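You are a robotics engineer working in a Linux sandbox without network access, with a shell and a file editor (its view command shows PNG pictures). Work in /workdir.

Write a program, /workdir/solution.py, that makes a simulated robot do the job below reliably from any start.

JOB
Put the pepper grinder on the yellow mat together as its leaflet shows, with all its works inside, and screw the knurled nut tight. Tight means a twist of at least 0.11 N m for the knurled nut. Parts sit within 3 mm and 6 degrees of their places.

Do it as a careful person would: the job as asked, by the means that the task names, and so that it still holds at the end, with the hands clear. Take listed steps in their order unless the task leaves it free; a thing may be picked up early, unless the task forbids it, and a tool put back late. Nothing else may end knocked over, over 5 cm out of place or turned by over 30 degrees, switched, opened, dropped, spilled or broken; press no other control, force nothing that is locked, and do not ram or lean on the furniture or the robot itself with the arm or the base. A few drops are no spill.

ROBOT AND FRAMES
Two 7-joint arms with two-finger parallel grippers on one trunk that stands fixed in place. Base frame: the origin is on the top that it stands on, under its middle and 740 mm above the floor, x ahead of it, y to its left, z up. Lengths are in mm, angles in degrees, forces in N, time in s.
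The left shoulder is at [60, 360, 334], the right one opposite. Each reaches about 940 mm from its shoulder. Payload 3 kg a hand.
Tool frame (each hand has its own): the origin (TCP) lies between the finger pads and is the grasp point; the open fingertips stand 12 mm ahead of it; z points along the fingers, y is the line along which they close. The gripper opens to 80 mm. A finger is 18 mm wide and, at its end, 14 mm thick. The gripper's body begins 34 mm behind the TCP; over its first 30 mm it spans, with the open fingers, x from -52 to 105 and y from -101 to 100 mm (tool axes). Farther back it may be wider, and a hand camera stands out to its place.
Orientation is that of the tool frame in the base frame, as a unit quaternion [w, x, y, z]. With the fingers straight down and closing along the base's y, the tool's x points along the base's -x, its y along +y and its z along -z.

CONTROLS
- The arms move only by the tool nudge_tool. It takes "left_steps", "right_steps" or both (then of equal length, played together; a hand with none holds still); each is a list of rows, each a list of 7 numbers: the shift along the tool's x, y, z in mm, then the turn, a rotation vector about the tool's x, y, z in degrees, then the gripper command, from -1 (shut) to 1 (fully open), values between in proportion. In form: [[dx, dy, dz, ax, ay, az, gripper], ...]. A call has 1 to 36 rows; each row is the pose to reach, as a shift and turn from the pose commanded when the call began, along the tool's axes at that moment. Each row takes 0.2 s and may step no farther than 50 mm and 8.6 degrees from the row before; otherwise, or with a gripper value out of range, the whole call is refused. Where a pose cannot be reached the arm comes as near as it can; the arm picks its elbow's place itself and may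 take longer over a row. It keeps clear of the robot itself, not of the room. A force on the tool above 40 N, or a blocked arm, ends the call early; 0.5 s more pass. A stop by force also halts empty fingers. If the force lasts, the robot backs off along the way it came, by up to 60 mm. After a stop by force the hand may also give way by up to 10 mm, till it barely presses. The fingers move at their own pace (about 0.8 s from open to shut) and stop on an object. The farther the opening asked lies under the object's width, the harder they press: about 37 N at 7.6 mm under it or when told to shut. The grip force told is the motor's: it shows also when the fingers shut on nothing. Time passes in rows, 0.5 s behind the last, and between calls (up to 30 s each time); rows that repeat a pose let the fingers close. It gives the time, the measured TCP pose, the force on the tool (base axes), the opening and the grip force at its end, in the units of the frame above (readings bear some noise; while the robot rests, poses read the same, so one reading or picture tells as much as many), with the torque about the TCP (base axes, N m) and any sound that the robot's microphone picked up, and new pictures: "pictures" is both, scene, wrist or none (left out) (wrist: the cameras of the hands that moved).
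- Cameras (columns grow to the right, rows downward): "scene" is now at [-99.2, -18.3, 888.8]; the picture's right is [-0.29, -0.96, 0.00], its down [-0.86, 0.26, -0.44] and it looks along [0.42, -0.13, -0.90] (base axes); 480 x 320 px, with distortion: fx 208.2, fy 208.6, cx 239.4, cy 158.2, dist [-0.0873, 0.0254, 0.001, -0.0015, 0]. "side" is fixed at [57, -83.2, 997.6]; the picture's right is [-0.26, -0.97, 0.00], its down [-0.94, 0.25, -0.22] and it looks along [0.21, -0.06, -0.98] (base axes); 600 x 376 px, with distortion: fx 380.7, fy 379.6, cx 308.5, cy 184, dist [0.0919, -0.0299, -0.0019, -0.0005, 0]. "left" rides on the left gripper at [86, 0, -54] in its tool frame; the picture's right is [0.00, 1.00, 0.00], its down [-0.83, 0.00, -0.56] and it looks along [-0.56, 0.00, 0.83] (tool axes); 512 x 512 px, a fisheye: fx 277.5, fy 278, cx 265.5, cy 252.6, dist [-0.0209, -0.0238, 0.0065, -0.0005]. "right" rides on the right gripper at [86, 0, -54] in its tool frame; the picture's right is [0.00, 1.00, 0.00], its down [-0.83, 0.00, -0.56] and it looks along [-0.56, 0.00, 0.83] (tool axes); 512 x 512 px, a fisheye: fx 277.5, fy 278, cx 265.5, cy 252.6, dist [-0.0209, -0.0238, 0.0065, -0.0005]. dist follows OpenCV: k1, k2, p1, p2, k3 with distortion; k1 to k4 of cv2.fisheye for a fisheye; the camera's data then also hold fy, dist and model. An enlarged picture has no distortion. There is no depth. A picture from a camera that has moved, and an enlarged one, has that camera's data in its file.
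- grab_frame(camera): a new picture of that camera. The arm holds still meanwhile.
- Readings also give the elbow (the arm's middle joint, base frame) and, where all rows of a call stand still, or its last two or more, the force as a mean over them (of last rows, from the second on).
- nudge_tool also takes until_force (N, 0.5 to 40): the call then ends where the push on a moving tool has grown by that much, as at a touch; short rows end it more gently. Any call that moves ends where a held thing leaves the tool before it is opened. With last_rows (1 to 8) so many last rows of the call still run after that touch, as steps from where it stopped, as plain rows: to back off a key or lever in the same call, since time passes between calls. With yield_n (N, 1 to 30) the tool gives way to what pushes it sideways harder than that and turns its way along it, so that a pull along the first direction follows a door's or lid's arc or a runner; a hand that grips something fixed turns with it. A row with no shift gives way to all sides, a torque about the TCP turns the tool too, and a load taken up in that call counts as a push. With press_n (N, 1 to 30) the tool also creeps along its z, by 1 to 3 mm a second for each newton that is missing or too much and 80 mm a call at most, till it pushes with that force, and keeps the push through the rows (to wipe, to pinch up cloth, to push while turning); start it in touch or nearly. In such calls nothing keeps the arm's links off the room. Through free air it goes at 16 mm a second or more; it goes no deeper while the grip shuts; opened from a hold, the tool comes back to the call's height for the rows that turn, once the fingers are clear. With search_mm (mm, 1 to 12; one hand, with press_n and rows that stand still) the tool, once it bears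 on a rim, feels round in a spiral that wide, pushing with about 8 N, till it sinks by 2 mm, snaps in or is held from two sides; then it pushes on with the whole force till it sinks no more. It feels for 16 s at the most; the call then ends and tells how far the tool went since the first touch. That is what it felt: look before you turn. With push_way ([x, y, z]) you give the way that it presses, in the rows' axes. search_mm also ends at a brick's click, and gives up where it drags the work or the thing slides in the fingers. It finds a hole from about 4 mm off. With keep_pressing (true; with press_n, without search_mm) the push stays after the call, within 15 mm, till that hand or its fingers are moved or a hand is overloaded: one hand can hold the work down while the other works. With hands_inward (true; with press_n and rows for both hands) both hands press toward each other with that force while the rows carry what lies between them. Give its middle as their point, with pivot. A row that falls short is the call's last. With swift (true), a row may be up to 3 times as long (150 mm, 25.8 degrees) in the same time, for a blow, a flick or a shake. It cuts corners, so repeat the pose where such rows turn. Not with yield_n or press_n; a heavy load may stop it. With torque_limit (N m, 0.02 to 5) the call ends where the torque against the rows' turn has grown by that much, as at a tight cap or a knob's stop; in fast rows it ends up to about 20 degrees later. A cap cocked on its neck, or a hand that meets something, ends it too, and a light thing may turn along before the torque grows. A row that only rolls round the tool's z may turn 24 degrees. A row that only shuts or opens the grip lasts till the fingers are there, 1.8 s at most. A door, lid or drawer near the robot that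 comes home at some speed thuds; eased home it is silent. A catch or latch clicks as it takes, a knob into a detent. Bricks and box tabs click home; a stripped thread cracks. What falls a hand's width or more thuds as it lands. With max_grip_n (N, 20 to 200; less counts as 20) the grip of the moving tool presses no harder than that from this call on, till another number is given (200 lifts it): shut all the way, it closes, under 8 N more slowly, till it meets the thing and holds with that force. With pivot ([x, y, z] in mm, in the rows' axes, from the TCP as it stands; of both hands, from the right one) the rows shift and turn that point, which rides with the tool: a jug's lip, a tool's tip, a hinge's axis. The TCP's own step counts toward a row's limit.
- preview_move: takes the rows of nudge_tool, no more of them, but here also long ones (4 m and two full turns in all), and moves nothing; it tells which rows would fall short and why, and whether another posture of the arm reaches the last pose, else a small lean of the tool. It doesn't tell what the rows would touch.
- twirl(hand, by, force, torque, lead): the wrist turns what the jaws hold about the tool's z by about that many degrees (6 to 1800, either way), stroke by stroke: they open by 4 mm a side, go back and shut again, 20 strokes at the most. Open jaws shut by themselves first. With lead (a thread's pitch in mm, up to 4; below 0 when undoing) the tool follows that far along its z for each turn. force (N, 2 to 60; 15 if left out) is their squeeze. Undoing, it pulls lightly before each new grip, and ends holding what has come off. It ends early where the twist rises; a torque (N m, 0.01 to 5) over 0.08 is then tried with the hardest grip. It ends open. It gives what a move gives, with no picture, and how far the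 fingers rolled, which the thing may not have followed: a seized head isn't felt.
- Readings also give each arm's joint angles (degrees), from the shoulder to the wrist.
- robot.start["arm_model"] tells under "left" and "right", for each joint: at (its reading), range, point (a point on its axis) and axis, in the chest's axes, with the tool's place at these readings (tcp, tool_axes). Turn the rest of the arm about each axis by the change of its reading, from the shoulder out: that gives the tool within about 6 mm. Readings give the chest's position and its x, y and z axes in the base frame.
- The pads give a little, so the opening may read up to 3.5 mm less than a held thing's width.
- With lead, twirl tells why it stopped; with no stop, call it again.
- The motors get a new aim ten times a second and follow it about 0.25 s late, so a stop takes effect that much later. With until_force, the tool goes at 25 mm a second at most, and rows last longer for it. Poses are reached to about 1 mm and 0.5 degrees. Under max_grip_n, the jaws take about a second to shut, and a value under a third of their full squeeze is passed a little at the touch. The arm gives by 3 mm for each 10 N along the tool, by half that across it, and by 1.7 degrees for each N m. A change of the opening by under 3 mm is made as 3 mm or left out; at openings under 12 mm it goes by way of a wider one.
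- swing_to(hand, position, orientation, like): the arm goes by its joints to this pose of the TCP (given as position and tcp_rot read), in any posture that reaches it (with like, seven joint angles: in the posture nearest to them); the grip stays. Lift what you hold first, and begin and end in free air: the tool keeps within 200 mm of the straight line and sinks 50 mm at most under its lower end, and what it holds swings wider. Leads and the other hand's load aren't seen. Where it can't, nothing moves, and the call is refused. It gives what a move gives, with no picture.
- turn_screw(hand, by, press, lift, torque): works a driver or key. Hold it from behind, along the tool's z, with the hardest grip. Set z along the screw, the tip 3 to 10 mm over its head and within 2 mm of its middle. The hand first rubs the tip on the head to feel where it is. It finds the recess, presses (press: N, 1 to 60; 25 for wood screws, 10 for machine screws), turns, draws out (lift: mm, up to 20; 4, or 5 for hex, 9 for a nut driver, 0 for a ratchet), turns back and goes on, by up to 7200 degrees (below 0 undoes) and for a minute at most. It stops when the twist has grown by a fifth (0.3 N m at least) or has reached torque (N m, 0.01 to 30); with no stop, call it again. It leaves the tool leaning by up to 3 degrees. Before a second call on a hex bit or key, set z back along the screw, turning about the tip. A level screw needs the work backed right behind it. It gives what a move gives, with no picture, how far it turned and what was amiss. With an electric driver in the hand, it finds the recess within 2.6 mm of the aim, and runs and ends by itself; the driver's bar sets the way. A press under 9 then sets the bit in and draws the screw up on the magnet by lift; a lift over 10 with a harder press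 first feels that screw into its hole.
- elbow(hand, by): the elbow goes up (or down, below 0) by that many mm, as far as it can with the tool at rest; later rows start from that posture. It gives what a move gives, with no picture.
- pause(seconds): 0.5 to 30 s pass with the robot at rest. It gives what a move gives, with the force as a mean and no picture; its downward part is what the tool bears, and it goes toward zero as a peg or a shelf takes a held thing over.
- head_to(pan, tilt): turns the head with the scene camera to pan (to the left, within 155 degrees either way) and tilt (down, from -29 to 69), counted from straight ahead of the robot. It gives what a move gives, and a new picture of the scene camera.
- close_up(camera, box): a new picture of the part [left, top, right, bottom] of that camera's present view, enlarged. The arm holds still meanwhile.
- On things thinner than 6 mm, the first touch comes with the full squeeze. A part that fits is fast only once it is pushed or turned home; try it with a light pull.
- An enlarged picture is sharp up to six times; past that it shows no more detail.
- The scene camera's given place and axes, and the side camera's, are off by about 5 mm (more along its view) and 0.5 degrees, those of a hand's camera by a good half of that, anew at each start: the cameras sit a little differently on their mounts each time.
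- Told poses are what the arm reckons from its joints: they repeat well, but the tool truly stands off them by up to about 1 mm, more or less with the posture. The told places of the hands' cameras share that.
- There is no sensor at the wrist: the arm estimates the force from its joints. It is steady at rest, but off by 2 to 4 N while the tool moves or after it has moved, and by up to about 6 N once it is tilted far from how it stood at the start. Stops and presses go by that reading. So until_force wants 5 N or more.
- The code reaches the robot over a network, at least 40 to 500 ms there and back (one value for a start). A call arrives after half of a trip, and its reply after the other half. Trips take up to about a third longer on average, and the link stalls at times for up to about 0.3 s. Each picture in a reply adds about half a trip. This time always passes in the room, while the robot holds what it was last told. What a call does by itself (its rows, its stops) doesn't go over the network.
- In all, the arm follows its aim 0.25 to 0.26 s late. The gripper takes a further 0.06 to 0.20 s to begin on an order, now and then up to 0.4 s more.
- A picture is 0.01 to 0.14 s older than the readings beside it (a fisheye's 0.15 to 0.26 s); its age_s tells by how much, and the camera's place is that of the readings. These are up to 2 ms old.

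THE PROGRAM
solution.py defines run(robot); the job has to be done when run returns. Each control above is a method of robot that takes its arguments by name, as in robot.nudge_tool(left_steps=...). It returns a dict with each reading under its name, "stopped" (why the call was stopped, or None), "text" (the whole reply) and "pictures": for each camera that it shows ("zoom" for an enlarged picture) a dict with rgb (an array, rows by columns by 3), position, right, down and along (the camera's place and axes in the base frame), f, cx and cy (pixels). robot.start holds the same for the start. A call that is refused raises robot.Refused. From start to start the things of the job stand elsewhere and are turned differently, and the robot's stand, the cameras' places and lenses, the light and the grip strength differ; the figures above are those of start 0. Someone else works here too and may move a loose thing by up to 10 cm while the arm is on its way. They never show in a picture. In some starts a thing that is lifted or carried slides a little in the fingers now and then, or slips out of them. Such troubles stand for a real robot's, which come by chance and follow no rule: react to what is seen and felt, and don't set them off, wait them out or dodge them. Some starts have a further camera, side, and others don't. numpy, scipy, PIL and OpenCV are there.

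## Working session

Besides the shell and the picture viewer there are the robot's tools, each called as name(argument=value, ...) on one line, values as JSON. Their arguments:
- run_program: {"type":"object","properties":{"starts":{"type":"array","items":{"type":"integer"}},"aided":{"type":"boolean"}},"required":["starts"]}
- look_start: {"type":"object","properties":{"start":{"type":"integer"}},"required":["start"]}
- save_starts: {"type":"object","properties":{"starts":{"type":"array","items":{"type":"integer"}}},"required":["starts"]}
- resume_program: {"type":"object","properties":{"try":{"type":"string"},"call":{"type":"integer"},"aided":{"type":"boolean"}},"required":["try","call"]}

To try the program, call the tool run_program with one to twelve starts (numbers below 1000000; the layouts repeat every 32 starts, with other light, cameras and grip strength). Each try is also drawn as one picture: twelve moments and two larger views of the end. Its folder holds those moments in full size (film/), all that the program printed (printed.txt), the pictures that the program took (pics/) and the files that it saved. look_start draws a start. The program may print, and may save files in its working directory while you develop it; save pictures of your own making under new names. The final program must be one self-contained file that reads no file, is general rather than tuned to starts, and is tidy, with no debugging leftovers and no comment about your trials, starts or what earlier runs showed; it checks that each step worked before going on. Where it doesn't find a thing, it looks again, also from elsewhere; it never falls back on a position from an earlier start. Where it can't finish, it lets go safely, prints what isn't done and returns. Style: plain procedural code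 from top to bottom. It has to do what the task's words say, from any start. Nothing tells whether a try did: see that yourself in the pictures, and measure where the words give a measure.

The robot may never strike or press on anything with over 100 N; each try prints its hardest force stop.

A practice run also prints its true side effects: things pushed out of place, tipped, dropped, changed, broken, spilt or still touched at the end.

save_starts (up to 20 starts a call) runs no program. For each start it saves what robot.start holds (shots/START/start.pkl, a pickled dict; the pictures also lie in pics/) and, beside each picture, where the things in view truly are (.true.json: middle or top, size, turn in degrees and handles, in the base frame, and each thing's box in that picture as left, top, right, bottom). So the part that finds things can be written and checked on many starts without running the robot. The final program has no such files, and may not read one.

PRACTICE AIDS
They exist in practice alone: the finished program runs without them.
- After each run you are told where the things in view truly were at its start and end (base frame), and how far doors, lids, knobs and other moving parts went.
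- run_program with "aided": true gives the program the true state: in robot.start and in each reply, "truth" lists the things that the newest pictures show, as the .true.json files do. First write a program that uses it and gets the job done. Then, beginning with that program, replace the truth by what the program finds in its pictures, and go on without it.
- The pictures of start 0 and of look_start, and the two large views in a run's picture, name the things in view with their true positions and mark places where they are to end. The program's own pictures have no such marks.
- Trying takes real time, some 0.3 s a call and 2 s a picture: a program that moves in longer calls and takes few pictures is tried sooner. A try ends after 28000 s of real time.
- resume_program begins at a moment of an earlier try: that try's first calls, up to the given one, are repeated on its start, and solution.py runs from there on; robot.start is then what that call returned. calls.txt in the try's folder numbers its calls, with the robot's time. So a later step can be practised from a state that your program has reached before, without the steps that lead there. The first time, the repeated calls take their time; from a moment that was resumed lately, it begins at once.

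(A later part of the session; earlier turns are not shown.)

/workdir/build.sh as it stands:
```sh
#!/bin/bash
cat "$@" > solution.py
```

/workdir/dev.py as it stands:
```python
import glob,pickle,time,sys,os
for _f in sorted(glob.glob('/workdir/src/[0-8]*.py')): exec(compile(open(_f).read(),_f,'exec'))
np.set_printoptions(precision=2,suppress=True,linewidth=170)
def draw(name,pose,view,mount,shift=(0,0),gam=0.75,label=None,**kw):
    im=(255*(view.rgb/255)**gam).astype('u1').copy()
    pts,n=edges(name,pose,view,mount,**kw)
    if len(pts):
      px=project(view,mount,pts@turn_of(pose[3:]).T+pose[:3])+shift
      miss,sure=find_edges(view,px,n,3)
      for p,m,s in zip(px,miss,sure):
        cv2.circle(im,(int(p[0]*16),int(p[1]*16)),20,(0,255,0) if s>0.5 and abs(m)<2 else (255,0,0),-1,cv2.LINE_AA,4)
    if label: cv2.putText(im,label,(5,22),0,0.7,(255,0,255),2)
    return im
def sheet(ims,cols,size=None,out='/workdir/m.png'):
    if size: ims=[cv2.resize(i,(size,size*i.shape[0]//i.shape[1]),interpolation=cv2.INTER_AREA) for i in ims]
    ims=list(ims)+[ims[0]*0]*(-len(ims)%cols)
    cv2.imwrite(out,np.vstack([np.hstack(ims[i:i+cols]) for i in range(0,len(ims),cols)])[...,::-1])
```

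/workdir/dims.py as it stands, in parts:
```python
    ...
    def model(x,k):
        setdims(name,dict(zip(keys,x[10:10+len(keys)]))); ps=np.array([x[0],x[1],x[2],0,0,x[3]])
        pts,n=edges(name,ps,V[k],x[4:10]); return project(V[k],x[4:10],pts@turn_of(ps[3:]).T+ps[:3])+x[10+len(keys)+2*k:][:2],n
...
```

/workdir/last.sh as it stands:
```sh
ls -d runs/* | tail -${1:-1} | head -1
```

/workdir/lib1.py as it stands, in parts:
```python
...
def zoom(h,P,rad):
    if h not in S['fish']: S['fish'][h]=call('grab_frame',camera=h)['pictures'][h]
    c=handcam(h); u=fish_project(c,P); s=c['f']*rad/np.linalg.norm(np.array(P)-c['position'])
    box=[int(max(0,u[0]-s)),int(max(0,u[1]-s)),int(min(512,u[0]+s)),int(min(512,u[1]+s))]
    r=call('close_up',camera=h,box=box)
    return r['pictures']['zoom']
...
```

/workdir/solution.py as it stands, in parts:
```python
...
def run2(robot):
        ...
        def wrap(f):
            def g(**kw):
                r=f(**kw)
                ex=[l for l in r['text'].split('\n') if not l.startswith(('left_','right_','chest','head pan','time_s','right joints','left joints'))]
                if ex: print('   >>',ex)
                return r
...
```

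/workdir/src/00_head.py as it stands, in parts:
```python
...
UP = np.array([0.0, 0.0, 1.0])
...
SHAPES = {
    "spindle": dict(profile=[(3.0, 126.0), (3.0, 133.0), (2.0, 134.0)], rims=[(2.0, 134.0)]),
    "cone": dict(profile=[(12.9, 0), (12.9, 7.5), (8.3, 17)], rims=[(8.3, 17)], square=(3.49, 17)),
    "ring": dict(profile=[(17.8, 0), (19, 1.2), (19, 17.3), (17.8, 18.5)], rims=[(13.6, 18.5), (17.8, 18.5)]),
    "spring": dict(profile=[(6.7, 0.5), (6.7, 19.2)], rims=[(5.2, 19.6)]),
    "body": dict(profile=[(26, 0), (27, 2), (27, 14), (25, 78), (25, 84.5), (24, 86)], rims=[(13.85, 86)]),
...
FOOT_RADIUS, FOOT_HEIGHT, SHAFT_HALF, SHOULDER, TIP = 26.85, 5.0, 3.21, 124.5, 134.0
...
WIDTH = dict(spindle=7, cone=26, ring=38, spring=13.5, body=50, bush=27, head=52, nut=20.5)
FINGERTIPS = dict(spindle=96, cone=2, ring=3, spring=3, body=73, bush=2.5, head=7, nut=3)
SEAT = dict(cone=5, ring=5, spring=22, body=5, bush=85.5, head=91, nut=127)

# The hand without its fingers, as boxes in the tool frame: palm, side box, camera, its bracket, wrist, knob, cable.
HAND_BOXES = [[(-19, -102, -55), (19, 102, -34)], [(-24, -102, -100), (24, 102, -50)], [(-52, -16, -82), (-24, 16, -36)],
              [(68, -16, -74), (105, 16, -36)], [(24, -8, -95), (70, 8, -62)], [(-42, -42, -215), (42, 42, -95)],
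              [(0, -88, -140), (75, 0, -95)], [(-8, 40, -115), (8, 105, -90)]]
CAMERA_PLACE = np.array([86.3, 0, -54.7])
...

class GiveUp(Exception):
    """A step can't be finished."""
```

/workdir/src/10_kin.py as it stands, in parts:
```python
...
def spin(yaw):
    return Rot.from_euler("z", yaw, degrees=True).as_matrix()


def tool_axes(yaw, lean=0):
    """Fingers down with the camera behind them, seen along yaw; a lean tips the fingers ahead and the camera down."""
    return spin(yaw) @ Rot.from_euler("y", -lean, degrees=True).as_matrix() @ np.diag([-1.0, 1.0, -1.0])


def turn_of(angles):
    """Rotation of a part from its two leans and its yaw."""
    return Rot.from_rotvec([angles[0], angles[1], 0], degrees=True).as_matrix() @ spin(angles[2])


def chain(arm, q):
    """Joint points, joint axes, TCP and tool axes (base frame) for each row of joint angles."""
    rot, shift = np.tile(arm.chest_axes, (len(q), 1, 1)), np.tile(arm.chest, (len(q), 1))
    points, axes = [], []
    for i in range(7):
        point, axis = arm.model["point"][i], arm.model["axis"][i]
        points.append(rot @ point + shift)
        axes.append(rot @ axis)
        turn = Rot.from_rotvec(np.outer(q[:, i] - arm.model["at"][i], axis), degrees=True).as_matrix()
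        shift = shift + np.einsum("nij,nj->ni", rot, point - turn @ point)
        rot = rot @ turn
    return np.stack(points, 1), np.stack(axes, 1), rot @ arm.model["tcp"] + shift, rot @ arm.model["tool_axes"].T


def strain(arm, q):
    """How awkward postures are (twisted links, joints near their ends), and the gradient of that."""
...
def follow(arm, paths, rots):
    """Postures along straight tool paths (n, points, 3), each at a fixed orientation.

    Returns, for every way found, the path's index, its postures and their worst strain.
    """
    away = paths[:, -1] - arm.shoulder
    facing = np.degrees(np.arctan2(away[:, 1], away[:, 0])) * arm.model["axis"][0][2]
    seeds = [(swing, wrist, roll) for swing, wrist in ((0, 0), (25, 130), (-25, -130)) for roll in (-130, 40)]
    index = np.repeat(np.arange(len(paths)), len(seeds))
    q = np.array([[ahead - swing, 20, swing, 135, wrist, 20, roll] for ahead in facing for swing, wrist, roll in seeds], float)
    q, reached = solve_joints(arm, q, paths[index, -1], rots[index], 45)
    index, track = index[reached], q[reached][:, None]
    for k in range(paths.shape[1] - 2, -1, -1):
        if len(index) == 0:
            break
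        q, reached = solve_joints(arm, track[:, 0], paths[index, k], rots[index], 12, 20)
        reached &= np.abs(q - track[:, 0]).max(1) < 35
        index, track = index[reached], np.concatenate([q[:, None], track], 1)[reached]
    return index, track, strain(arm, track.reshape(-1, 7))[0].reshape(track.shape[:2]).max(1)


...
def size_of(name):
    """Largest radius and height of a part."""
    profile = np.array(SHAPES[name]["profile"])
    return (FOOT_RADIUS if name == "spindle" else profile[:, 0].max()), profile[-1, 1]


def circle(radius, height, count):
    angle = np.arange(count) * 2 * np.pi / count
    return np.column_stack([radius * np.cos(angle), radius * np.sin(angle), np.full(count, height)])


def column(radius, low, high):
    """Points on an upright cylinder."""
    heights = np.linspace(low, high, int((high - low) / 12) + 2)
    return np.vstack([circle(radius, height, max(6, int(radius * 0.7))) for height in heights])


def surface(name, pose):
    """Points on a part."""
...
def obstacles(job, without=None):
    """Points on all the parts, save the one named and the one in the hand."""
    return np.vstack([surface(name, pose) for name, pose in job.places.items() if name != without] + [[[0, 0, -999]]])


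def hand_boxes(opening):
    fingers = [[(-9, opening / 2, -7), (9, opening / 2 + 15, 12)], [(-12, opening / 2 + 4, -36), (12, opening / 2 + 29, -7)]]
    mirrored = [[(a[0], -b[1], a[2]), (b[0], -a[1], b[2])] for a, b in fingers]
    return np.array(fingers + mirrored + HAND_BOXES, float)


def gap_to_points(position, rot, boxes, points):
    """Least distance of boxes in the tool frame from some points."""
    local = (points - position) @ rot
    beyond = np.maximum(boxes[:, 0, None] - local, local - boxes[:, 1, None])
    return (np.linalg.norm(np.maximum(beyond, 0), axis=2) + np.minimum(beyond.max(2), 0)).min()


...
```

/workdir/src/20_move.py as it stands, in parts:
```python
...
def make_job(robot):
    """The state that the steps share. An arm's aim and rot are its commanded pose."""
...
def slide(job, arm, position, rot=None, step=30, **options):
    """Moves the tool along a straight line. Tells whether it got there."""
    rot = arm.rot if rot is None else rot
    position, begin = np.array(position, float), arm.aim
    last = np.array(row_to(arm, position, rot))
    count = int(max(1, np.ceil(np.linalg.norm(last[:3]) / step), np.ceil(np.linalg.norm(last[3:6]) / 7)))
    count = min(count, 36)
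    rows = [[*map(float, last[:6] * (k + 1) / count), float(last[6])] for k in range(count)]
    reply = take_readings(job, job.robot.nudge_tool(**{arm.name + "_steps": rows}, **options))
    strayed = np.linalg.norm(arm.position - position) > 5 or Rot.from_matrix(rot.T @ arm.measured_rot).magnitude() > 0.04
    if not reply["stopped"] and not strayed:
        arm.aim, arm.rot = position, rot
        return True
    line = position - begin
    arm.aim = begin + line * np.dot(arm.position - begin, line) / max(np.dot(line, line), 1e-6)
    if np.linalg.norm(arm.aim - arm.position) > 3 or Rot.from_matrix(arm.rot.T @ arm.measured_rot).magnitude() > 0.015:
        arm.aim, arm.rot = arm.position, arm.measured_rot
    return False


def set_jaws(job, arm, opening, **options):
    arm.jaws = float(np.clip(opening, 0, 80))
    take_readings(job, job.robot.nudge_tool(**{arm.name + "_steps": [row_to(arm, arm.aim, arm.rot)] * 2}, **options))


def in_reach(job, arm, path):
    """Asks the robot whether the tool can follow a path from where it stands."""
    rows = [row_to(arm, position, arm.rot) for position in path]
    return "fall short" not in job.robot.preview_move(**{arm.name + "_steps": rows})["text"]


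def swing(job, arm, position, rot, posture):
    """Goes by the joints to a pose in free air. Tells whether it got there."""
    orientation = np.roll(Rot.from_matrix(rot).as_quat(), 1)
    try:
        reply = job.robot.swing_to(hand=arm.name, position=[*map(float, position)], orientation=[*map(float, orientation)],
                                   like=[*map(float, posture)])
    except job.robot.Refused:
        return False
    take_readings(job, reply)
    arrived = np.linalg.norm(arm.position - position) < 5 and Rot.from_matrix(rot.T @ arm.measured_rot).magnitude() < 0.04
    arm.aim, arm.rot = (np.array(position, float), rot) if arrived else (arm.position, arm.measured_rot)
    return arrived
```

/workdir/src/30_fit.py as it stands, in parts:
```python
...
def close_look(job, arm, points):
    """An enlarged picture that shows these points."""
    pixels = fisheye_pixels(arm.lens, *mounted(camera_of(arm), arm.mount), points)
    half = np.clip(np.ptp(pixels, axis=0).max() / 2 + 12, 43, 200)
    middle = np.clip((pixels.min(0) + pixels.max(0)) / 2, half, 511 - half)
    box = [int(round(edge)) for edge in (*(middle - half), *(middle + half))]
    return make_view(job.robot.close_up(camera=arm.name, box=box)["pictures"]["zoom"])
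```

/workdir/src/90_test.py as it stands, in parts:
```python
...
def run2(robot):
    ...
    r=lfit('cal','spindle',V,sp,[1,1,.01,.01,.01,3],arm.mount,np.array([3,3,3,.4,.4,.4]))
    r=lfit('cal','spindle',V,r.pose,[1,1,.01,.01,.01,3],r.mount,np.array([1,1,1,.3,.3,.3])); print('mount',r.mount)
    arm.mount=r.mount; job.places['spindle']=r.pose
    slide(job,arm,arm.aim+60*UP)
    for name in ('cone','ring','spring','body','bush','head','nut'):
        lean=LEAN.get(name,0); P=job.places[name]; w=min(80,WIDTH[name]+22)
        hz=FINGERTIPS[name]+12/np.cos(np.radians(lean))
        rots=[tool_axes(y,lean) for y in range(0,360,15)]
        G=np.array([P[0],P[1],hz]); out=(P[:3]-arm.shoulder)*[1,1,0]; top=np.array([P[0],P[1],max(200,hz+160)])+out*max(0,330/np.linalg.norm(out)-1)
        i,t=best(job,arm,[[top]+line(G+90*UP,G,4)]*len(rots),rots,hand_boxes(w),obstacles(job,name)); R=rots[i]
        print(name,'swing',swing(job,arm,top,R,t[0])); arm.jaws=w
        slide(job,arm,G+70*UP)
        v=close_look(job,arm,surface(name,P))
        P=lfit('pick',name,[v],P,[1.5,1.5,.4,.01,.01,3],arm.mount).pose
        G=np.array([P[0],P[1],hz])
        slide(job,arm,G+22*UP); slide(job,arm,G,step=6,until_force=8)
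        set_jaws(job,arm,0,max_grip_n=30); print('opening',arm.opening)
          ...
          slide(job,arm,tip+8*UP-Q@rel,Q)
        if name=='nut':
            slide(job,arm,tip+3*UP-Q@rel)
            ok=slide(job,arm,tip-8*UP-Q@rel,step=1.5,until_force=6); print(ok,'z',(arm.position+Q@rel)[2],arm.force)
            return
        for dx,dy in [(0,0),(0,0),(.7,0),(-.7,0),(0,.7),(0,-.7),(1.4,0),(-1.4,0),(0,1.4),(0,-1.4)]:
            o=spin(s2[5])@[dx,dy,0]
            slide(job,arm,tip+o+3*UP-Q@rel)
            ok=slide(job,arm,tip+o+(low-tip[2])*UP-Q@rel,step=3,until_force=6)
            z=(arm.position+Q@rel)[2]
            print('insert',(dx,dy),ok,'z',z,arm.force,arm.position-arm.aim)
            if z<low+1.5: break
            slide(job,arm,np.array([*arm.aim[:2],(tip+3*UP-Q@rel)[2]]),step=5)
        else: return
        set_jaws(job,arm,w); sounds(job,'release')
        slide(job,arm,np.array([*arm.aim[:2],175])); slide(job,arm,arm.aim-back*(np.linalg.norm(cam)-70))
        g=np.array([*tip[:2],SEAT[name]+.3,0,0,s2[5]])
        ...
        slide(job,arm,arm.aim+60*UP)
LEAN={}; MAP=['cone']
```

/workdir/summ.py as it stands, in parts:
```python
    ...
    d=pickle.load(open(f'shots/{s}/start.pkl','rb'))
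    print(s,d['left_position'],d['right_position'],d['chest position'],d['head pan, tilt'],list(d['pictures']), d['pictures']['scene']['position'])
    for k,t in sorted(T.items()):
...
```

```bash
cd /workdir && cat > r1.py <<'EOF'
from dev import *
st=pickle.load(open('shots/14/start.pkl','rb'))
job=make_job(SimpleNamespace(start=st)); arm=job.arms['right']
for k in ('at','range','point','axis','tcp'): print(k,arm.model[k].tolist())
print(arm.shoulder)
# reach map: path from z=14 to z=104 at radius r (bearing 40 deg), by yaw rel. to radial and lean
b=40
for lean in (-45,-35,-25,-12,0,12,25):
  print('lean',lean)
  for r in (120,150,180,210,240,270,300,330):
    P=arm.shoulder*[1,1,0]+spin(b)@[r,0,0]
    yaws=np.arange(0,360,30)
    paths=np.array([[P+[0,0,z] for z in (90,65,40,15)] for y in yaws]); rots=np.array([tool_axes(b+y,lean) for y in yaws])
    idx,tr,s=follow(arm,paths,rots)
    print('  r',r,' '.join('%5.1f'%s[idx==i].min() if (idx==i).any() else '    -' for i in range(len(yaws))))
EOF
time python3 r1.py
```

```text
at [-23.99, -28.75, -0.51, 142.91, -0.28, 65.91, -24.34]
range [[-164.0, 164.0], [-99.0, 99.0], [-164.0, 164.0], [6.0, 174.0], [-164.0, 164.0], [-33.0, 179.0], [-209.0, 119.0]]
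point [[60.0, -360.0, 0.0], [60.0, -360.0, 0.0], [-78.9, -298.2, 277.1], [-13.1, -328.3, 316.8], [336.8, -486.9, 234.9], [336.8, -486.9, 234.9], [416.8, -523.1, 127.8]]
axis [[0.0, 0.0, 1.0], [0.4066, 0.9136, 0.0], [-0.4395, 0.1956, 0.8767], [0.4138, 0.9104, 0.0043], [0.8314, -0.3759, -0.4092], [0.412, 0.9112, -0.0001], [-0.0011, 0.0004, -1.0]]
tcp [416.7, -523.1, 27.8]
[  60.04 -360.18  334.1 ]
lean -45
  r 120     -     -     -     -   4.9     -     -     -     -     -     -     -
  r 150   1.0   1.3     -     -   4.4     -     -     -     -     -     -   1.3
  r 180   0.2   0.4   1.4     -   4.3     -     -     -     -     -   1.4   0.4
  r 210   0.0   0.0   0.6     -   3.9     -     -     -   4.0     -   0.6   0.1
  r 240   0.0   0.0   0.2   1.4     -     -     -     -   2.6   1.4   0.2   0.0
  r 270   0.0   0.0   0.2   0.7     -     -     -     -   2.5   0.8   0.2   0.0
  r 300   0.0   0.0   0.2   0.6   1.8     -     -     -   1.8   0.6   0.2   0.0
  r 330   0.0   0.0   0.2   0.6   1.3   2.8     -   2.8   1.3   0.6   0.2   0.0
lean -35
  r 120     -     -     -   5.6     -     -     -     -     -   4.8     -     -
  r 150     -     -     -     -     -     -     -     -     -   4.6     -     -
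  r 180   1.3     -     -     -   4.0     -     -     -   3.9   5.0     -     -
  r 210   0.4   0.6   1.6     -     -     -     -     -   3.3     -   1.6   0.6
  r 240   0.0   0.1   0.7     -     -     -     -     -   2.7     -   0.7   0.1
  r 270   0.0   0.1   0.3   1.2     -     -     -     -   2.5   1.2   0.2   0.0
  r 300   0.0   0.1   0.2   0.7   1.8   3.0     -   3.0   1.9   0.7   0.2   0.0
  r 330   0.0   0.1   0.2   0.6   1.4   2.5     -   2.5   1.4   0.6   0.2   0.0
lean -25
  r 120     -     -   5.3     -     -     -     -     -     -   4.4   5.5   8.9
  r 150     -     -     -     -     -     -     -     -     -   3.8   5.6     -
  r 180     -     -     -   4.1     -     -     -     -     -   3.6     -     -
  r 210     -     -     -   4.3     -     -     -     -   3.8   3.8     -     -
  r 240   0.6   0.9   1.6     -     -     -     -   5.4   2.9   4.3     -   0.8
  r 270   0.1   0.2   0.7   1.7  12.2   3.1     -   3.1   2.6   1.8   0.7   0.2
  r 300   0.0   0.1   0.3   0.8   1.7   2.6   8.4   2.6   1.8   0.9   0.3   0.1
  r 330   0.0   0.0   0.2   0.6   1.4   2.4   5.1   2.5   1.4   0.7   0.2   0.0
lean -12
  r 120     -     -     -     -     -     -     -     -     -     -   6.2   6.5
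  r 150   5.8     -     -     -     -     -     -     -     -   4.0   4.9   5.7
  r 180   5.8   5.2     -     -     -     -     -     -   5.6   3.1   4.3   6.0
  r 210     -     -     -     -     -     -     -   6.4   3.2   2.9   4.4   6.2
  r 240     -     -     -     -   7.2   3.8   4.5   3.8   2.6   3.2   4.8   7.0
  r 270   1.3   1.4     -     -   6.8   2.8   2.8   2.8   2.3   3.7   5.5   1.4
  r 300   0.4   0.5   0.8   1.3   1.7   2.1   2.5   2.1   1.7   1.3   0.8   0.5
  r 330   0.0   0.0   0.2   0.6   1.2   1.8     -   1.9   1.2   0.6   0.2   0.0
lean 0
  r 120     -     -     -     -     -     -     -     -     -     -     -     -
  r 150     -     -     -     -     -     -     -     -     -     -     -     -
  r 180     -     -     -     -     -     -     -     -     -     -     -     -
  r 210     -     -     -     -   7.2   4.4   5.0   4.4   4.4   5.0   4.4   7.2
  r 240     -     -     -     -   4.1   4.0   4.0   4.0   4.0   4.0   4.0   4.1
  r 270   4.7     -     -   4.7   4.1   4.1   4.1   4.1   4.1   4.1   4.1   4.1
  r 300   4.9   5.0   5.0   4.9   4.5   4.4   4.4   4.4   4.4   4.4   4.4   4.5
  r 330   0.7   0.9   0.9   0.7   0.7   0.7   0.8   5.0   5.0   0.8   0.7   0.7
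lean 12
  r 120     -     -     -     -   6.0   6.9   8.4   7.9   6.2     -     -     -
  r 150     -     -     -   4.0   4.6   5.7   5.6   6.3   4.9   4.0     -     -
  r 180     -     -   5.6   3.1   3.9   5.3   5.8   5.2   4.3   3.1   6.6     -
  r 210     -   6.2   3.2   2.9   4.2   5.8   6.6   5.7   4.4   2.8   3.2   8.6
  r 240   5.0   3.8   2.5   3.2   4.8     -     -     -   4.9   3.1   2.6   3.8
  r 270   2.8   2.7   2.3   3.7   5.5   1.4   1.3   3.3   5.6   3.6   2.4   2.7
  r 300   2.5   2.1   1.7   1.3   0.8   0.5   0.4   2.6   3.5   4.2   2.6   2.6
  r 330   2.3   1.9   1.2   0.6   0.2   0.1   0.0   2.0   2.6   2.7   2.7   2.3
lean 25
  r 120     -     -     -   4.4   5.2     -     -     -   5.4     -     -     -
  r 150     -     -     -   3.9   5.4     -     -     -   6.9     -     -     -
  r 180     -     -  11.3   3.6     -     -     -     -     -   4.1     -     -
  r 210     -     -   3.8   3.9     -     -     -  10.9     -   4.3   3.8     -
  r 240     -     -   2.9   4.3     -   0.9   0.6   1.2     -   4.1   4.2   7.8
  r 270     -   3.1   2.6   1.8   0.7   0.2   0.1   0.7   4.0   4.7   2.9   5.1
  r 300   4.9   2.6   1.8   0.9   0.3   0.1   0.0   0.7   2.5   3.5   2.0   3.6
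  r 330   3.9   2.5   1.4   0.7   0.2   0.1   0.0   0.7   2.1   2.1   2.2   3.2
real	0m3.676s
user	0m3.558s
sys	0m0.116s
```

```bash
cd /workdir && python3 - <<'EOF'
s=open('src/90_test.py').read()
s=s.replace("LEAN={}; MAP=['cone']","LEAN={'ring':-14,'spring':-14}; MAP=[]")
s=s.replace("step=3,until_force=6","step=2.5,until_force=7")
s=s.replace("max(0,330/np.linalg.norm(out)-1)","max(0,370/np.linalg.norm(out)-1)")
open('src/90_test.py','w').write(s)
s=open('src/00_head.py').read()
s=s.replace("SEAT = dict(cone=5,","SEAT = dict(cone=6,")
open('src/00_head.py','w').write(s)
EOF
./build.sh src/00* src/10* src/20* src/30* src/90_test.py
```

```text
(no output)
```

run_program(starts=[14], aided=true)

```text
start 14: the program crashed; ended at 78 s after 56 calls; force stops 0; side effects: none; picture: runs/013_start14/film.png
truly, at the start (base frame, mm): grinder spindle middle [467.0, -200.0, 67.0], turned -18.0 degrees; grinding cone middle [362.0, -141.0, 9.0], turned 144.0 degrees; grinding ring middle [279.0, -173.0, 9.0], turned 59.0 degrees; grinder spring middle [285.0, -269.0, 10.0], turned 138.0 degrees; grinder body middle [465.0, -74.0, 43.0], turned 87.0 degrees; guide bush middle [337.0, -89.0, 6.0], turned 99.0 degrees; grinder head middle [369.0, -308.0, 18.0], turned -91.0 degrees; knurled nut middle [365.0, -371.0, 9.0], turned -119.0 degrees; leaflet middle [640.0, -197.0, 133.0], turned -90.0 degrees; cheese slate middle [425.0, 95.0, 7.0], turned -90.0 degrees; goat cheese box middle [425.0, 180.0, 14.0], turned -80.0 degrees
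truly, at the end (base frame, mm): grinder spindle middle [466.0, -200.0, 67.0], turned -17.0 degrees; grinding cone middle [467.0, -200.0, 15.0], turned -108.0 degrees; grinding ring middle [467.0, -201.0, 15.0], turned 11.0 degrees; grinder spring middle [285.0, -269.0, 10.0], turned 138.0 degrees; grinder body middle [465.0, -74.0, 43.0], turned 87.0 degrees; guide bush middle [337.0, -89.0, 6.0], turned 99.0 degrees; grinder head middle [369.0, -308.0, 18.0], turned -91.0 degrees; knurled nut middle [365.0, -371.0, 9.0], turned -119.0 degrees; leaflet middle [640.0, -197.0, 133.0], turned -90.0 degrees; gauze panel middle [346.0, 450.0, 48.0], turned -90.0 degrees; gauze panel middle [388.0, 450.0, 48.0], turned -90.0 degrees; gauze panel middle [304.0, 450.0, 48.0], turned -90.0 degrees; cheese slate middle [425.0, 95.0, 7.0], turned -90.0 degrees; cheese safe frame middle [328.0, 295.0, 57.0], turned -90.0 degrees; gauze panel middle [262.0, 450.0, 48.0], turned -90.0 degrees; panel holder middle [325.0, 450.0, 9.0], turned -90.0 degrees
61 -141.91  186.58    0.25    0.07  143.75] d [ 0.2   0.15  0.35  0.25  0.07 -0.01] found [0.56] sd [0.33 0.16 0.2  0.44 0.51 1.68]
rel [-0.04 -0.11 13.32] 24.9
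plan strain 0.0 gap 30 [ 18.51   8.44   2.78 149.53  -1.09  22.04 -70.81]
low 89.3
spindle spindle [ 466.19 -200.18    1.11   -0.02    0.02  -18.  ] d [-0.11 -0.04  0.81 -0.01  0.02  0.15] found [0.87 0.85] sd [0.17 0.17 0.23 0.06 0.06 0.63]
insert (0, 0) True z 89.28124232828023 [ 1.1 -0.9 -0.8] [ 0.37  0.09 -0.02]
release []
seat cone [ 466.47 -200.13    5.76    0.01    0.18  -17.67] d [ 0.23  0.02 -0.54  0.01  0.18  0.33] found [0.38] sd [0.18 0.37 1.3  0.74 0.66 2.58]
plan strain 0.5 gap 37 [ 42.49  14.63  -1.76 163.8   -2.17  15.56  -2.09]
ring swing True
pick ring [ 278.77 -174.25    0.35   -0.      0.     58.88] d [-0.23 -1.25  0.05 -0.    0.   -0.12] found [0.86] sd [0.14 0.15 0.25 0.01 0.01 2.68]
opening 37.0
grip ring [ 279.04 -174.78    0.44   -0.34   -0.1    58.92] d [ 0.38 -0.64  0.1  -0.34 -0.1   0.05] found [0.91] sd [0.2  0.21 0.2  0.35 0.35 2.86]
rel [-3.29 -0.72 14.8 ] expected [-3.49  0.   14.85]
held ring [ 341.8  -120.29  185.27   -0.37   -0.06   59.05] d [-0.33 -0.1   0.02 -0.37 -0.06  0.13] found [0.88] sd [0.21 0.22 0.2  0.37 0.37 2.86]
rel [-2.99 -0.56 14.85] 37.0
plan strain 0.0 gap 62 [ 23.94  12.46  -2.67 139.57   3.13  41.95   3.7 ]
low 87.3
spindle spindle [ 466.26 -200.39    0.14   -0.05   -0.03  -18.29] d [ 0.07 -0.21 -0.16 -0.05 -0.03 -0.29] found [0.8 0.9] sd [0.18 0.17 0.32 0.06 0.06 0.78]
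insert (0, 0) True z 87.46554301066584 [ 2.7  0.6 -0.6] [-0.11  0.35  0.17]
release []
seat ring [ 466.12 -201.18    5.7     0.31    0.07  -18.32] d [-0.06 -0.91  0.4   0.31  0.07 -0.03] found [0.84] sd [0.25 0.2  0.63 0.59 0.57 2.86]
Traceback (most recent call last):
  File "solution.py", line 449, in run
    try: run2(robot)
         ~~~~^^^^^^^
  File "solution.py", line 480, in run2
    i,t=best(job,arm,[[top]+line(G+90*UP,G,4)]*len(rots),rots,hand_boxes(w),obstacles(job,name)); R=rots[i]
        ~~~~^^^^^^^^^^^^^^^^^^^^^^^^^^^^^^^^^^^^^^^^^^^^^^^^^^^^^^^^^^^^^^^^^^^^^^^^^^^^^^^^^^^^
  File "solution.py", line 443, in best
    k=cost.argmin(); print('plan strain %.1f gap %.0f'%(st[k],gaps[k]),track[k][-1])
ValueError: attempt to get argmin of an empty sequence
```

```bash
cd /workdir && cut -c1-170 $(./last.sh)/printed.txt | grep -v 'changed by as much' | grep -v '^pick\|^grip\|^cal\|plan strain\|swing True' | head -40
```

```text
mount [-3.79  0.   -0.58  0.41  0.05  0.  ]
opening 24.8
rel [ 0.12 -0.3  13.67] expected [-0.14  0.   13.64]
held cone [ 361.61 -141.91  186.58    0.25    0.07  143.75] d [ 0.2   0.15  0.35  0.25  0.07 -0.01] found [0.56] sd [0.33 0.16 0.2  0.44 0.51 1.68]
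rel [-0.04 -0.11 13.32] 24.9
low 89.3
spindle spindle [ 466.19 -200.18    1.11   -0.02    0.02  -18.  ] d [-0.11 -0.04  0.81 -0.01  0.02  0.15] found [0.87 0.85] sd [0.17 0.17 0.23 0.06 0.06 0.63]
insert (0, 0) True z 89.28124232828023 [ 1.1 -0.9 -0.8] [ 0.37  0.09 -0.02]
release []
seat cone [ 466.47 -200.13    5.76    0.01    0.18  -17.67] d [ 0.23  0.02 -0.54  0.01  0.18  0.33] found [0.38] sd [0.18 0.37 1.3  0.74 0.66 2.58]
opening 37.0
rel [-3.29 -0.72 14.8 ] expected [-3.49  0.   14.85]
held ring [ 341.8  -120.29  185.27   -0.37   -0.06   59.05] d [-0.33 -0.1   0.02 -0.37 -0.06  0.13] found [0.88] sd [0.21 0.22 0.2  0.37 0.37 2.86]
rel [-2.99 -0.56 14.85] 37.0
low 87.3
spindle spindle [ 466.26 -200.39    0.14   -0.05   -0.03  -18.29] d [ 0.07 -0.21 -0.16 -0.05 -0.03 -0.29] found [0.8 0.9] sd [0.18 0.17 0.32 0.06 0.06 0.78]
insert (0, 0) True z 87.46554301066584 [ 2.7  0.6 -0.6] [-0.11  0.35  0.17]
release []
seat ring [ 466.12 -201.18    5.7     0.31    0.07  -18.32] d [-0.06 -0.91  0.4   0.31  0.07 -0.03] found [0.84] sd [0.25 0.2  0.63 0.59 0.57 2.86]
Traceback (most recent call last):
  File "solution.py", line 449, in run
    try: run2(robot)
         ~~~~^^^^^^^
  File "solution.py", line 480, in run2
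    i,t=best(job,arm,[[top]+line(G+90*UP,G,4)]*len(rots),rots,hand_boxes(w),obstacles(job,name)); R=rots[i]
        ~~~~^^^^^^^^^^^^^^^^^^^^^^^^^^^^^^^^^^^^^^^^^^^^^^^^^^^^^^^^^^^^^^^^^^^^^^^^^^^^^^^^^^^^
  File "solution.py", line 443, in best
ValueError: attempt to get argmin of an empty sequence
```

```bash
cd /workdir && python3 - <<'EOF'
s=open('src/10_kin.py').read()
a=s.index("def gap_to_points"); 
s=s[:a]+'''def gap_to_points(path, rot, boxes, points):
    """Least distance of boxes in the tool frame from some points, while the tool goes along a path."""
    local = ((points - np.reshape(path, (-1, 1, 3))) @ rot).reshape(-1, 3)
    local = local[((local > boxes[:, 0].min(0) - 40) & (local < boxes[:, 1].max(0) + 40)).all(1)]
    beyond = np.maximum(boxes[:, 0, None] - local, local - boxes[:, 1, None])
    return (np.linalg.norm(np.maximum(beyond, 0), axis=2) + np.minimum(beyond.max(2), 0)).min(initial=40)


def gap_to_leaflet(job, points):
    """Distance of points from the leaflet, a sheet that leans back from its foot behind the mat."""
    ahead = (job.leaflet_x + 0.5 * points[..., 2] - points[..., 0]) * 0.89
    return np.maximum(ahead, points[..., 2] - 270)


def hand_gap(job, path, rot, boxes, points):
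    """Least gap that a hand and its load keep from the parts, the leaflet and the table."""
    picks = np.array([[a, b, c] for a in (0, 1) for b in (0, 1) for c in (0, 1)])
    corners = boxes[:, picks, np.arange(3)] @ rot.T + path[:, None, None]
    return min(gap_to_points(path, rot, boxes, points), gap_to_leaflet(job, corners).min(),
               corners[:, 4:4 + len(HAND_BOXES), :, 2].min())


def forearm_gap(job, arm, postures, points):
    joints = chain(arm, postures)[0]
    wrist = np.stack([joints[:, 6], joints[:, 5], (2 * joints[:, 5] + joints[:, 3]) / 3], 1).reshape(-1, 3)
    return min(gap_to_leaflet(job, wrist).min(), wrist[:, 2].min() - 10, np.linalg.norm(wrist[:, None] - points, axis=2).min()) - 65


def way_down(arm, stops, rot, top):
    """A tool path from free air, at the height top, through some stops. It starts farther out if the arm is cramped."""
    wrist = (stops[0] - 207 * rot[:, 2] - arm.shoulder) * [1, 1, 0]
    start = stops[0] + wrist * max(0, 340 / np.linalg.norm(wrist) - 1) + max(0, top - stops[0][2]) * UP
    return np.vstack([np.linspace(start, stops[0], 5, endpoint=False), stops])


def rank(job, arm, ways, boxes, points):
    """The ways (each with a path, a rot and a cost) that the arm can go without touching anything, the best first."""
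    base = column(72, 0, 300) + arm.shoulder * [1, 1, 0]
    for way in ways:
        way.gap = hand_gap(job, way.path, way.rot, boxes, np.vstack([points, base]))
    ways = [way for way in ways if way.gap > 3]
    if not ways:
        return []
    index, tracks, strains = follow(arm, np.array([way.path for way in ways]), np.array([way.rot for way in ways]))
    ranked = []
    for k in np.unique(index):
        way, easiest = ways[k], np.where(index == k, strains, np.inf).argmin()
        way.posture, way.gap = tracks[easiest, 0], min(way.gap, forearm_gap(job, arm, tracks[easiest], points))
        way.cost += strains[easiest] + (max(0, 22 - way.gap) / 7) ** 2
        if way.gap > 3:
            ranked.append(way)
    return sorted(ranked, key=lambda way: way.cost)


'''
s=s.replace('''def chain(arm, q):''','''def pose_of(position, rot):
    """A part's pose from the place of its foot and its rotation."""
    sideways = np.cross(UP, rot[:, 2])
    lean = sideways / max(np.linalg.norm(sideways), 1e-9) * np.degrees(np.arccos(np.clip(rot[2, 2], -1, 1)))
    flat = turn_of([lean[0], lean[1], 0]).T @ rot
    return np.array([*position, lean[0], lean[1], np.degrees(np.arctan2(flat[1, 0], flat[0, 0]))])


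def chain(arm, q):''')
s=s.replace('''    return index, track, strain(arm, track.reshape(-1, 7))[0].reshape(track.shape[:2]).max(1)''','''    return index, track, strain(arm, track.reshape(-1, 7))[0].reshape(track.shape[:2]).max(1)''')
open('src/10_kin.py','w').write(s)

s=open('src/20_move.py').read()
s=s.replace('''    return arrived

''','''    return arrived


def enter(job, arm, ways):
    """Goes to the start of the first of these ways that the robot itself finds in reach, and returns that way."""
    for way in ways[:8]:
        if swing(job, arm, way.path[0], way.rot, way.posture) and in_reach(job, arm, way.path[1:]):
            return way
    return None

''')
open('src/20_move.py','w').write(s)

s=open('src/00_head.py').read()
s=s.replace('''class GiveUp(Exception):
    """A step can't be finished."""
''','''class GiveUp(Exception):
    """The job can't be finished."""


class Retry(Exception):
    """A step went wrong; it is begun anew after another look round."""
''')
open('src/00_head.py','w').write(s)
EOF
cat > src/50_hand.py <<'EOF'
# ---------------------------------------------------------------- taking and setting down

def look_at(job, arm, name, pose, doubt):
    """Fits a part to one new picture of it."""
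    return fit(name, [close_look(job, arm, surface(name, pose))], pose, doubt, arm.mount)


def load_pose(arm):
    return pose_of(arm.position + arm.rot @ arm.load.foot, arm.rot @ arm.load.rot)


def hold(arm, name, pose):
    """Notes how a part sits in the hand."""
    arm.load = SimpleNamespace(name=name, foot=(pose[:3] - arm.position) @ arm.rot, rot=arm.rot.T @ turn_of(pose[3:]))


def loaded_boxes(arm):
    points = surface(arm.load.name, pose_of(arm.load.foot, arm.load.rot))
    return np.vstack([hand_boxes(WIDTH[arm.load.name] + JAW_ROOM), [[points.min(0), points.max(0)]]])


def check_load(job, arm):
    """Sees whether the part is still in the hand, and how it sits there now."""
    name = arm.load.name
    if arm.opening < WIDTH[name] - 5:
        arm.load = None
        raise Retry(f"the {name} is not in the hand")
    seen = look_at(job, arm, name, load_pose(arm), [1.5, 1.5, 2, 2, 2, 4])
    hold(arm, name, seen.pose)


def grip_place(name, pose, rot):
    """Where the TCP goes to grip a part."""
    return pose[:3] + (FINGERTIPS[name] + 12 / -rot[2, 2]) * UP


def grips(job, arm, name, leans):
    """Ways down to a part on the table, the best first."""
    pose = job.places[name]
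    yaws = pose[5] + np.arange(0, 360, 90 if name == "spindle" else 15)
    ways = []
    for lean in leans:
        for yaw in yaws:
            rot = tool_axes(yaw, lean)
            place = grip_place(name, pose, rot)
            path = way_down(arm, np.linspace(place + 70 * UP, place, 5), rot, FREE_AIR + place[2])
            ways.append(SimpleNamespace(path=path, rot=rot, lean=lean, cost=abs(lean) / 12))
    return rank(job, arm, ways, hand_boxes(WIDTH[name] + JAW_ROOM), obstacles(job, name))


def take(job, arm, name, ways):
    """Grips a part on the table and lifts it into free air. Tells whether one of the ways was in reach."""
    way = enter(job, arm, ways)
    if way is None:
        return False
    arm.jaws = WIDTH[name] + JAW_ROOM
    slide(job, arm, way.path[5], until_force=12)
    seen = look_at(job, arm, name, job.places[name], [2, 2, 0.5, 0.01, 0.01, 3])
    job.places[name] = seen.pose
    place = grip_place(name, seen.pose, way.rot)
    slide(job, arm, place + 45 * UP)
    if not slide(job, arm, place, step=5, until_force=8):
        slide(job, arm, way.path[5])
        slide(job, arm, way.path[0])
        raise Retry(f"the fingers met something on the way to the {name}")
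    set_jaws(job, arm, 0, max_grip_n=GRIP)
    pose = job.places.pop(name)
    pose[:3] += way.rot[:, 1] * np.dot(arm.position - pose[:3], way.rot[:, 1])
    hold(arm, name, pose)
    slide(job, arm, place + 70 * UP, step=20)
    slide(job, arm, way.path[0])
    check_load(job, arm)
    return True


def upright(arm):
    """The tool's orientation that is nearest to its present one and has the load upright."""
    pose = load_pose(arm)
    return turn_of([pose[3], pose[4], 0]).T @ arm.rot


def set_down(job, arm, spots):
    """Stands the part in the hand on the first of these spots that is in reach."""
    name = arm.load.name
    for spot in spots:
        ways = []
        for turn in range(0, 360, 15):
            rot = spin(turn) @ upright(arm)
            place = spot - rot @ arm.load.foot
            path = way_down(arm, np.linspace(place + 70 * UP, place, 5), rot, FREE_AIR + place[2])
            ways.append(SimpleNamespace(path=path, rot=rot, cost=0.0))
        way = enter(job, arm, rank(job, arm, ways, loaded_boxes(arm), obstacles(job)))
        if way is not None:
            break
    else:
        raise GiveUp(f"there is no room to set the {name} down")
    slide(job, arm, way.path[5])
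    check_load(job, arm)
    slide(job, arm, spot + 8 * UP - arm.rot @ arm.load.foot, step=10)
    slide(job, arm, spot - 1.5 * UP - arm.rot @ arm.load.foot, step=2, until_force=6)
    job.places[name] = np.array([*load_pose(arm)[:2], spot[2], 0, 0, load_pose(arm)[5]])
    let_go(job, arm)
    slide(job, arm, way.path[5], step=20)
    slide(job, arm, way.path[0])


def let_go(job, arm):
    set_jaws(job, arm, WIDTH[arm.load.name] + JAW_ROOM)
    arm.load = None


# ---------------------------------------------------------------- putting the parts on the spindle

def spindle_tip(job):
    pose = job.places["spindle"]
    return pose[:3] + turn_of(pose[3:])[:, 2] * TIP


def ways_on(job, arm):
    """Ways that carry the load past two places for a look at the spindle, over it, and down as far as the hand can go."""
    name, spindle, tip = arm.load.name, job.places["spindle"], spindle_tip(job)
    keyed = "square" in SHAPES[name]
    turns = spindle[5] - load_pose(arm)[5] + np.arange(0, 360, 90) if keyed else np.arange(0, 360, 20)
    lowest, rot = spindle[:3] + max(SEAT[name], LOWEST.get(name, 0)) * UP, upright(arm)
    shaft = column(3, 100, TIP) + spindle[:3]
    while gap_to_points(lowest - rot @ arm.load.foot, rot, np.array(HAND_BOXES, float), shaft) < 2.5:
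        lowest = lowest + UP
    ways = []
    for turn in turns:
        rot = spin(turn) @ upright(arm)
        over, camera = tip + 15 * UP - rot @ arm.load.foot, rot @ CAMERA_PLACE * [1, 1, 0]
        aside = over - camera * max(1 - 20 / np.linalg.norm(camera), (size_of(name)[0] + 18) / np.linalg.norm(camera))
        stops = [aside - 18 * rot[:, 1], aside + 18 * rot[:, 1], *np.linspace(over, lowest - rot @ arm.load.foot, 4)]
        ways.append(SimpleNamespace(path=way_down(arm, stops, rot, FREE_AIR + over[2] - TIP - 15), rot=rot, cost=0.0,
                                    depth=tip[2] - lowest[2]))
    loose = [surface(other, pose) for other, pose in job.places.items() if other != "spindle" and other not in job.done]
    return rank(job, arm, ways, loaded_boxes(arm), np.vstack(loose + [[[0, 0, -999]]]))


def bring_over(job, arm):
    """Brings the load over the spindle's tip, both newly measured. Returns the way, or None if there is none."""
    way = enter(job, arm, ways_on(job, arm))
    if way is None:
        return None
    spindle, views = job.places["spindle"], []
    for stop in way.path[5:7]:
        slide(job, arm, stop)
        views.append(close_look(job, arm, column(9, 112, 136) + spindle[:3]))
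    seen = fit("spindle", views, spindle, [1, 1, 0.7, 0.1, 0.1, 2], arm.mount)
    job.places["spindle"] = seen.pose
    check_load(job, arm)
    rot = upright(arm)
    if "square" in SHAPES[arm.load.name]:
        rot = spin((seen.pose[5] - load_pose(arm)[5] + 45) % 90 - 45) @ rot
    slide(job, arm, spindle_tip(job) + 10 * UP - rot @ arm.load.foot, rot)
    return way


def put_on(job, arm):
    """Threads the load on the spindle, lowers it as far as the hand can go, and lets it slide home."""
    name = arm.load.name
    way = bring_over(job, arm)
    if way is None:
        return False
    tip, rot = spindle_tip(job) - arm.rot @ arm.load.foot, arm.rot
    for dx, dy, twist in PROBES:
        aim = tip + [dx, dy, 0]
        slide(job, arm, aim + 3 * UP, spin(twist) @ rot)
        slide(job, arm, aim - way.depth * UP, step=2.5, until_force=7)
        print('DBG insert', (dx, dy, twist), 'depth', tip[2] - arm.position[2], 'of', way.depth, arm.force)
        if tip[2] - arm.position[2] > way.depth - 2:
            break
        slide(job, arm, [*arm.aim[:2], tip[2] + 3], step=5)
    else:
        raise GiveUp(f"the {name} doesn't go on")
    let_go(job, arm)
    slide(job, arm, [*arm.aim[:2], TIP + 28], step=15)
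    job.places[name] = np.array([*job.places["spindle"][:2], SEAT[name], 0, 0, job.places["spindle"][5]])
    seen = look_at(job, arm, name, job.places[name], [0.7, 0.7, 3, 1, 1, 3])
    job.done.append(name)
    slide(job, arm, way.path[0])
    return True


EOF
python3 - <<'EOF'
s=open('/workdir/src/00_head.py').read()
s=s.replace('''
# The hand without''','''LOWEST = dict(bush=89.5)
JAW_ROOM, GRIP, FREE_AIR = 18, 30, 200
PROBES = [(0, 0, 0), (0, 0, 0), (1.2, 0, 3), (-1.2, 0, -3), (0, 1.2, 6), (0, -1.2, -6)]

# The hand without''')
open('/workdir/src/00_head.py','w').write(s)
EOF
cat > src/85_dbg.txt <<'EOF'

import pickle,time
np.set_printoptions(precision=2,suppress=True,linewidth=200)
N={'grinder spindle':'spindle','grinding cone':'cone','grinding ring':'ring','grinder spring':'spring','grinder body':'body','guide bush':'bush','grinder head':'head','knurled nut':'nut'}
LOG=[]; TRUTH={}; NOW=[0,0]
_fit=fit
def fit(name,views,pose,doubt,mount,mount_doubt=0.0,**kw):
    import inspect
    st=[f.function for f in inspect.stack(0)[1:4]]; tag=st[1] if st[0]=='look_at' else st[0]
    r=_fit(name,views,np.array(pose,float),np.array(doubt,float),mount,mount_doubt,**kw)
    print(f'  [{NOW[0]}] fit {len(LOG)}',tag,name,r.pose,'d',r.pose-pose,'found',r.found)
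    LOG.append(dict(tag=tag,name=name,pics=[dict(rgb=v.rgb.astype('u1'),f=v.f,cx=v.centre[0],cy=v.centre[1],position=v.position,right=v.axes[0],down=v.axes[1],along=v.axes[2]) for v in views],guess=np.array(pose,float),doubt=np.array(doubt,float),md=mount_doubt,mount0=mount,pose=r.pose.copy(),mount=r.mount,shifts=r.shifts,found=r.found,call=NOW[0],truth=TRUTH.get(name)))
    return r
_enter=enter
def enter(job,arm,ways):
    w=_enter(job,arm,ways)
    if w is None: print(f'  [{NOW[0]}] enter: none of',len(ways))
    else: print(f'  [{NOW[0]}] enter #{[x is w for x in ways].index(True)} of {len(ways)} lean',getattr(w,'lean',''),'cost %.1f gap %.0f'%(w.cost,w.gap),w.path[-1],arm.joints.round())
    return w
def instrument(robot):
    def note(r):
        for t in r.get('truth',[]) or []:
            if t['name'] in N:
                n=N[t['name']]; new=np.array([*t['centre'],t['yaw'],t['tilt']])
                TRUTH[n]=new
    note(robot.start)
    for m in ('nudge_tool','twirl','swing_to','preview_move','close_up','grab_frame','pause','head_to','elbow'):
        def wrap(f,m):
            def g(**kw):
                try: r=f(**kw)
                except robot.Refused as e: print(f'  [{NOW[0]}] REFUSED',m,e); raise
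                if m!='preview_move': NOW[0]+=1
                note(r)
                ex=[l[:230] for l in r['text'].split('\n') if l and not l.startswith(('left_','right_','chest','head pan','time_s','right joints','left joints'))]
                if m=='preview_move': ex=ex if 'fall short' in r['text'] else []
                if m in('close_up','grab_frame'): ex=[]
                if ex: print(f'  [{NOW[0]}] >>',m,ex)
                return r
            return g
        setattr(robot,m,wrap(getattr(robot,m),m))
EOF
cat > src/90_test.py <<'EOF'
def run(robot):
  instrument(robot)
  try: run2(robot)
  finally: pickle.dump(LOG,open('log.pkl','wb'))
def run2(robot):
    job=make_job(robot); arm=job.arms['right']; left=job.arms['left']; job.leaflet_x=535
    for t in robot.start['truth']:
        if t['name'] in N: job.places[N[t['name']]]=np.array([*t['centre'][:2],0.3,0,0,t['yaw']])
    def goto(arm,p,R):
        idx,t,st=follow(arm,np.array([[p]],float),np.array([R])); return swing(job,arm,np.array(p,float),R,t[st.argmin()][0])
    goto(left,[350,330,400],tool_axes(0))
    sp=job.places['spindle']; V=[]
    for yaw in (-60,40,140):
        R=tool_axes(yaw); goto(arm,sp[:3]+[0,0,185]-R[:,0]*62,R)
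        V.append(close_look(job,arm,np.vstack([circle(32,0,8),circle(12,134,8)])+sp[:3]))
    r=fit('spindle',V,sp,[1,1,.01,.01,.01,3],arm.mount,np.array([3,3,3,.4,.4,.4]))
    r=fit('spindle',V,r.pose,[1,1,.01,.01,.01,3],r.mount,np.array([1,1,1,.3,.3,.3])); print('mount',r.mount)
    arm.mount=r.mount; job.places['spindle']=r.pose
    slide(job,arm,arm.aim+60*UP)
    for name in ('cone','ring','spring','body','bush','head'):
        print(name); t0=time.time()
        ways=grips(job,arm,name,(0,-12,-25,-40)); print('planned in',time.time()-t0)
        assert take(job,arm,name,ways)
        assert put_on(job,arm)
    assert take(job,arm,'nut',grips(job,arm,'nut',(0,)))
    way=bring_over(job,arm)
    tip=spindle_tip(job)-arm.rot@arm.load.foot
    slide(job,arm,tip+3*UP)
    ok=slide(job,arm,tip-8*UP,step=1.5,until_force=6); print(ok,'depth',tip[2]-arm.position[2],arm.force)
    look_at(job,arm,'nut',load_pose(arm),[1,1,1,1,1,1])
EOF
./build.sh src/00* src/10* src/20* src/30* src/50* src/85_dbg.txt src/90_test.py
```

```text
(no output)
```

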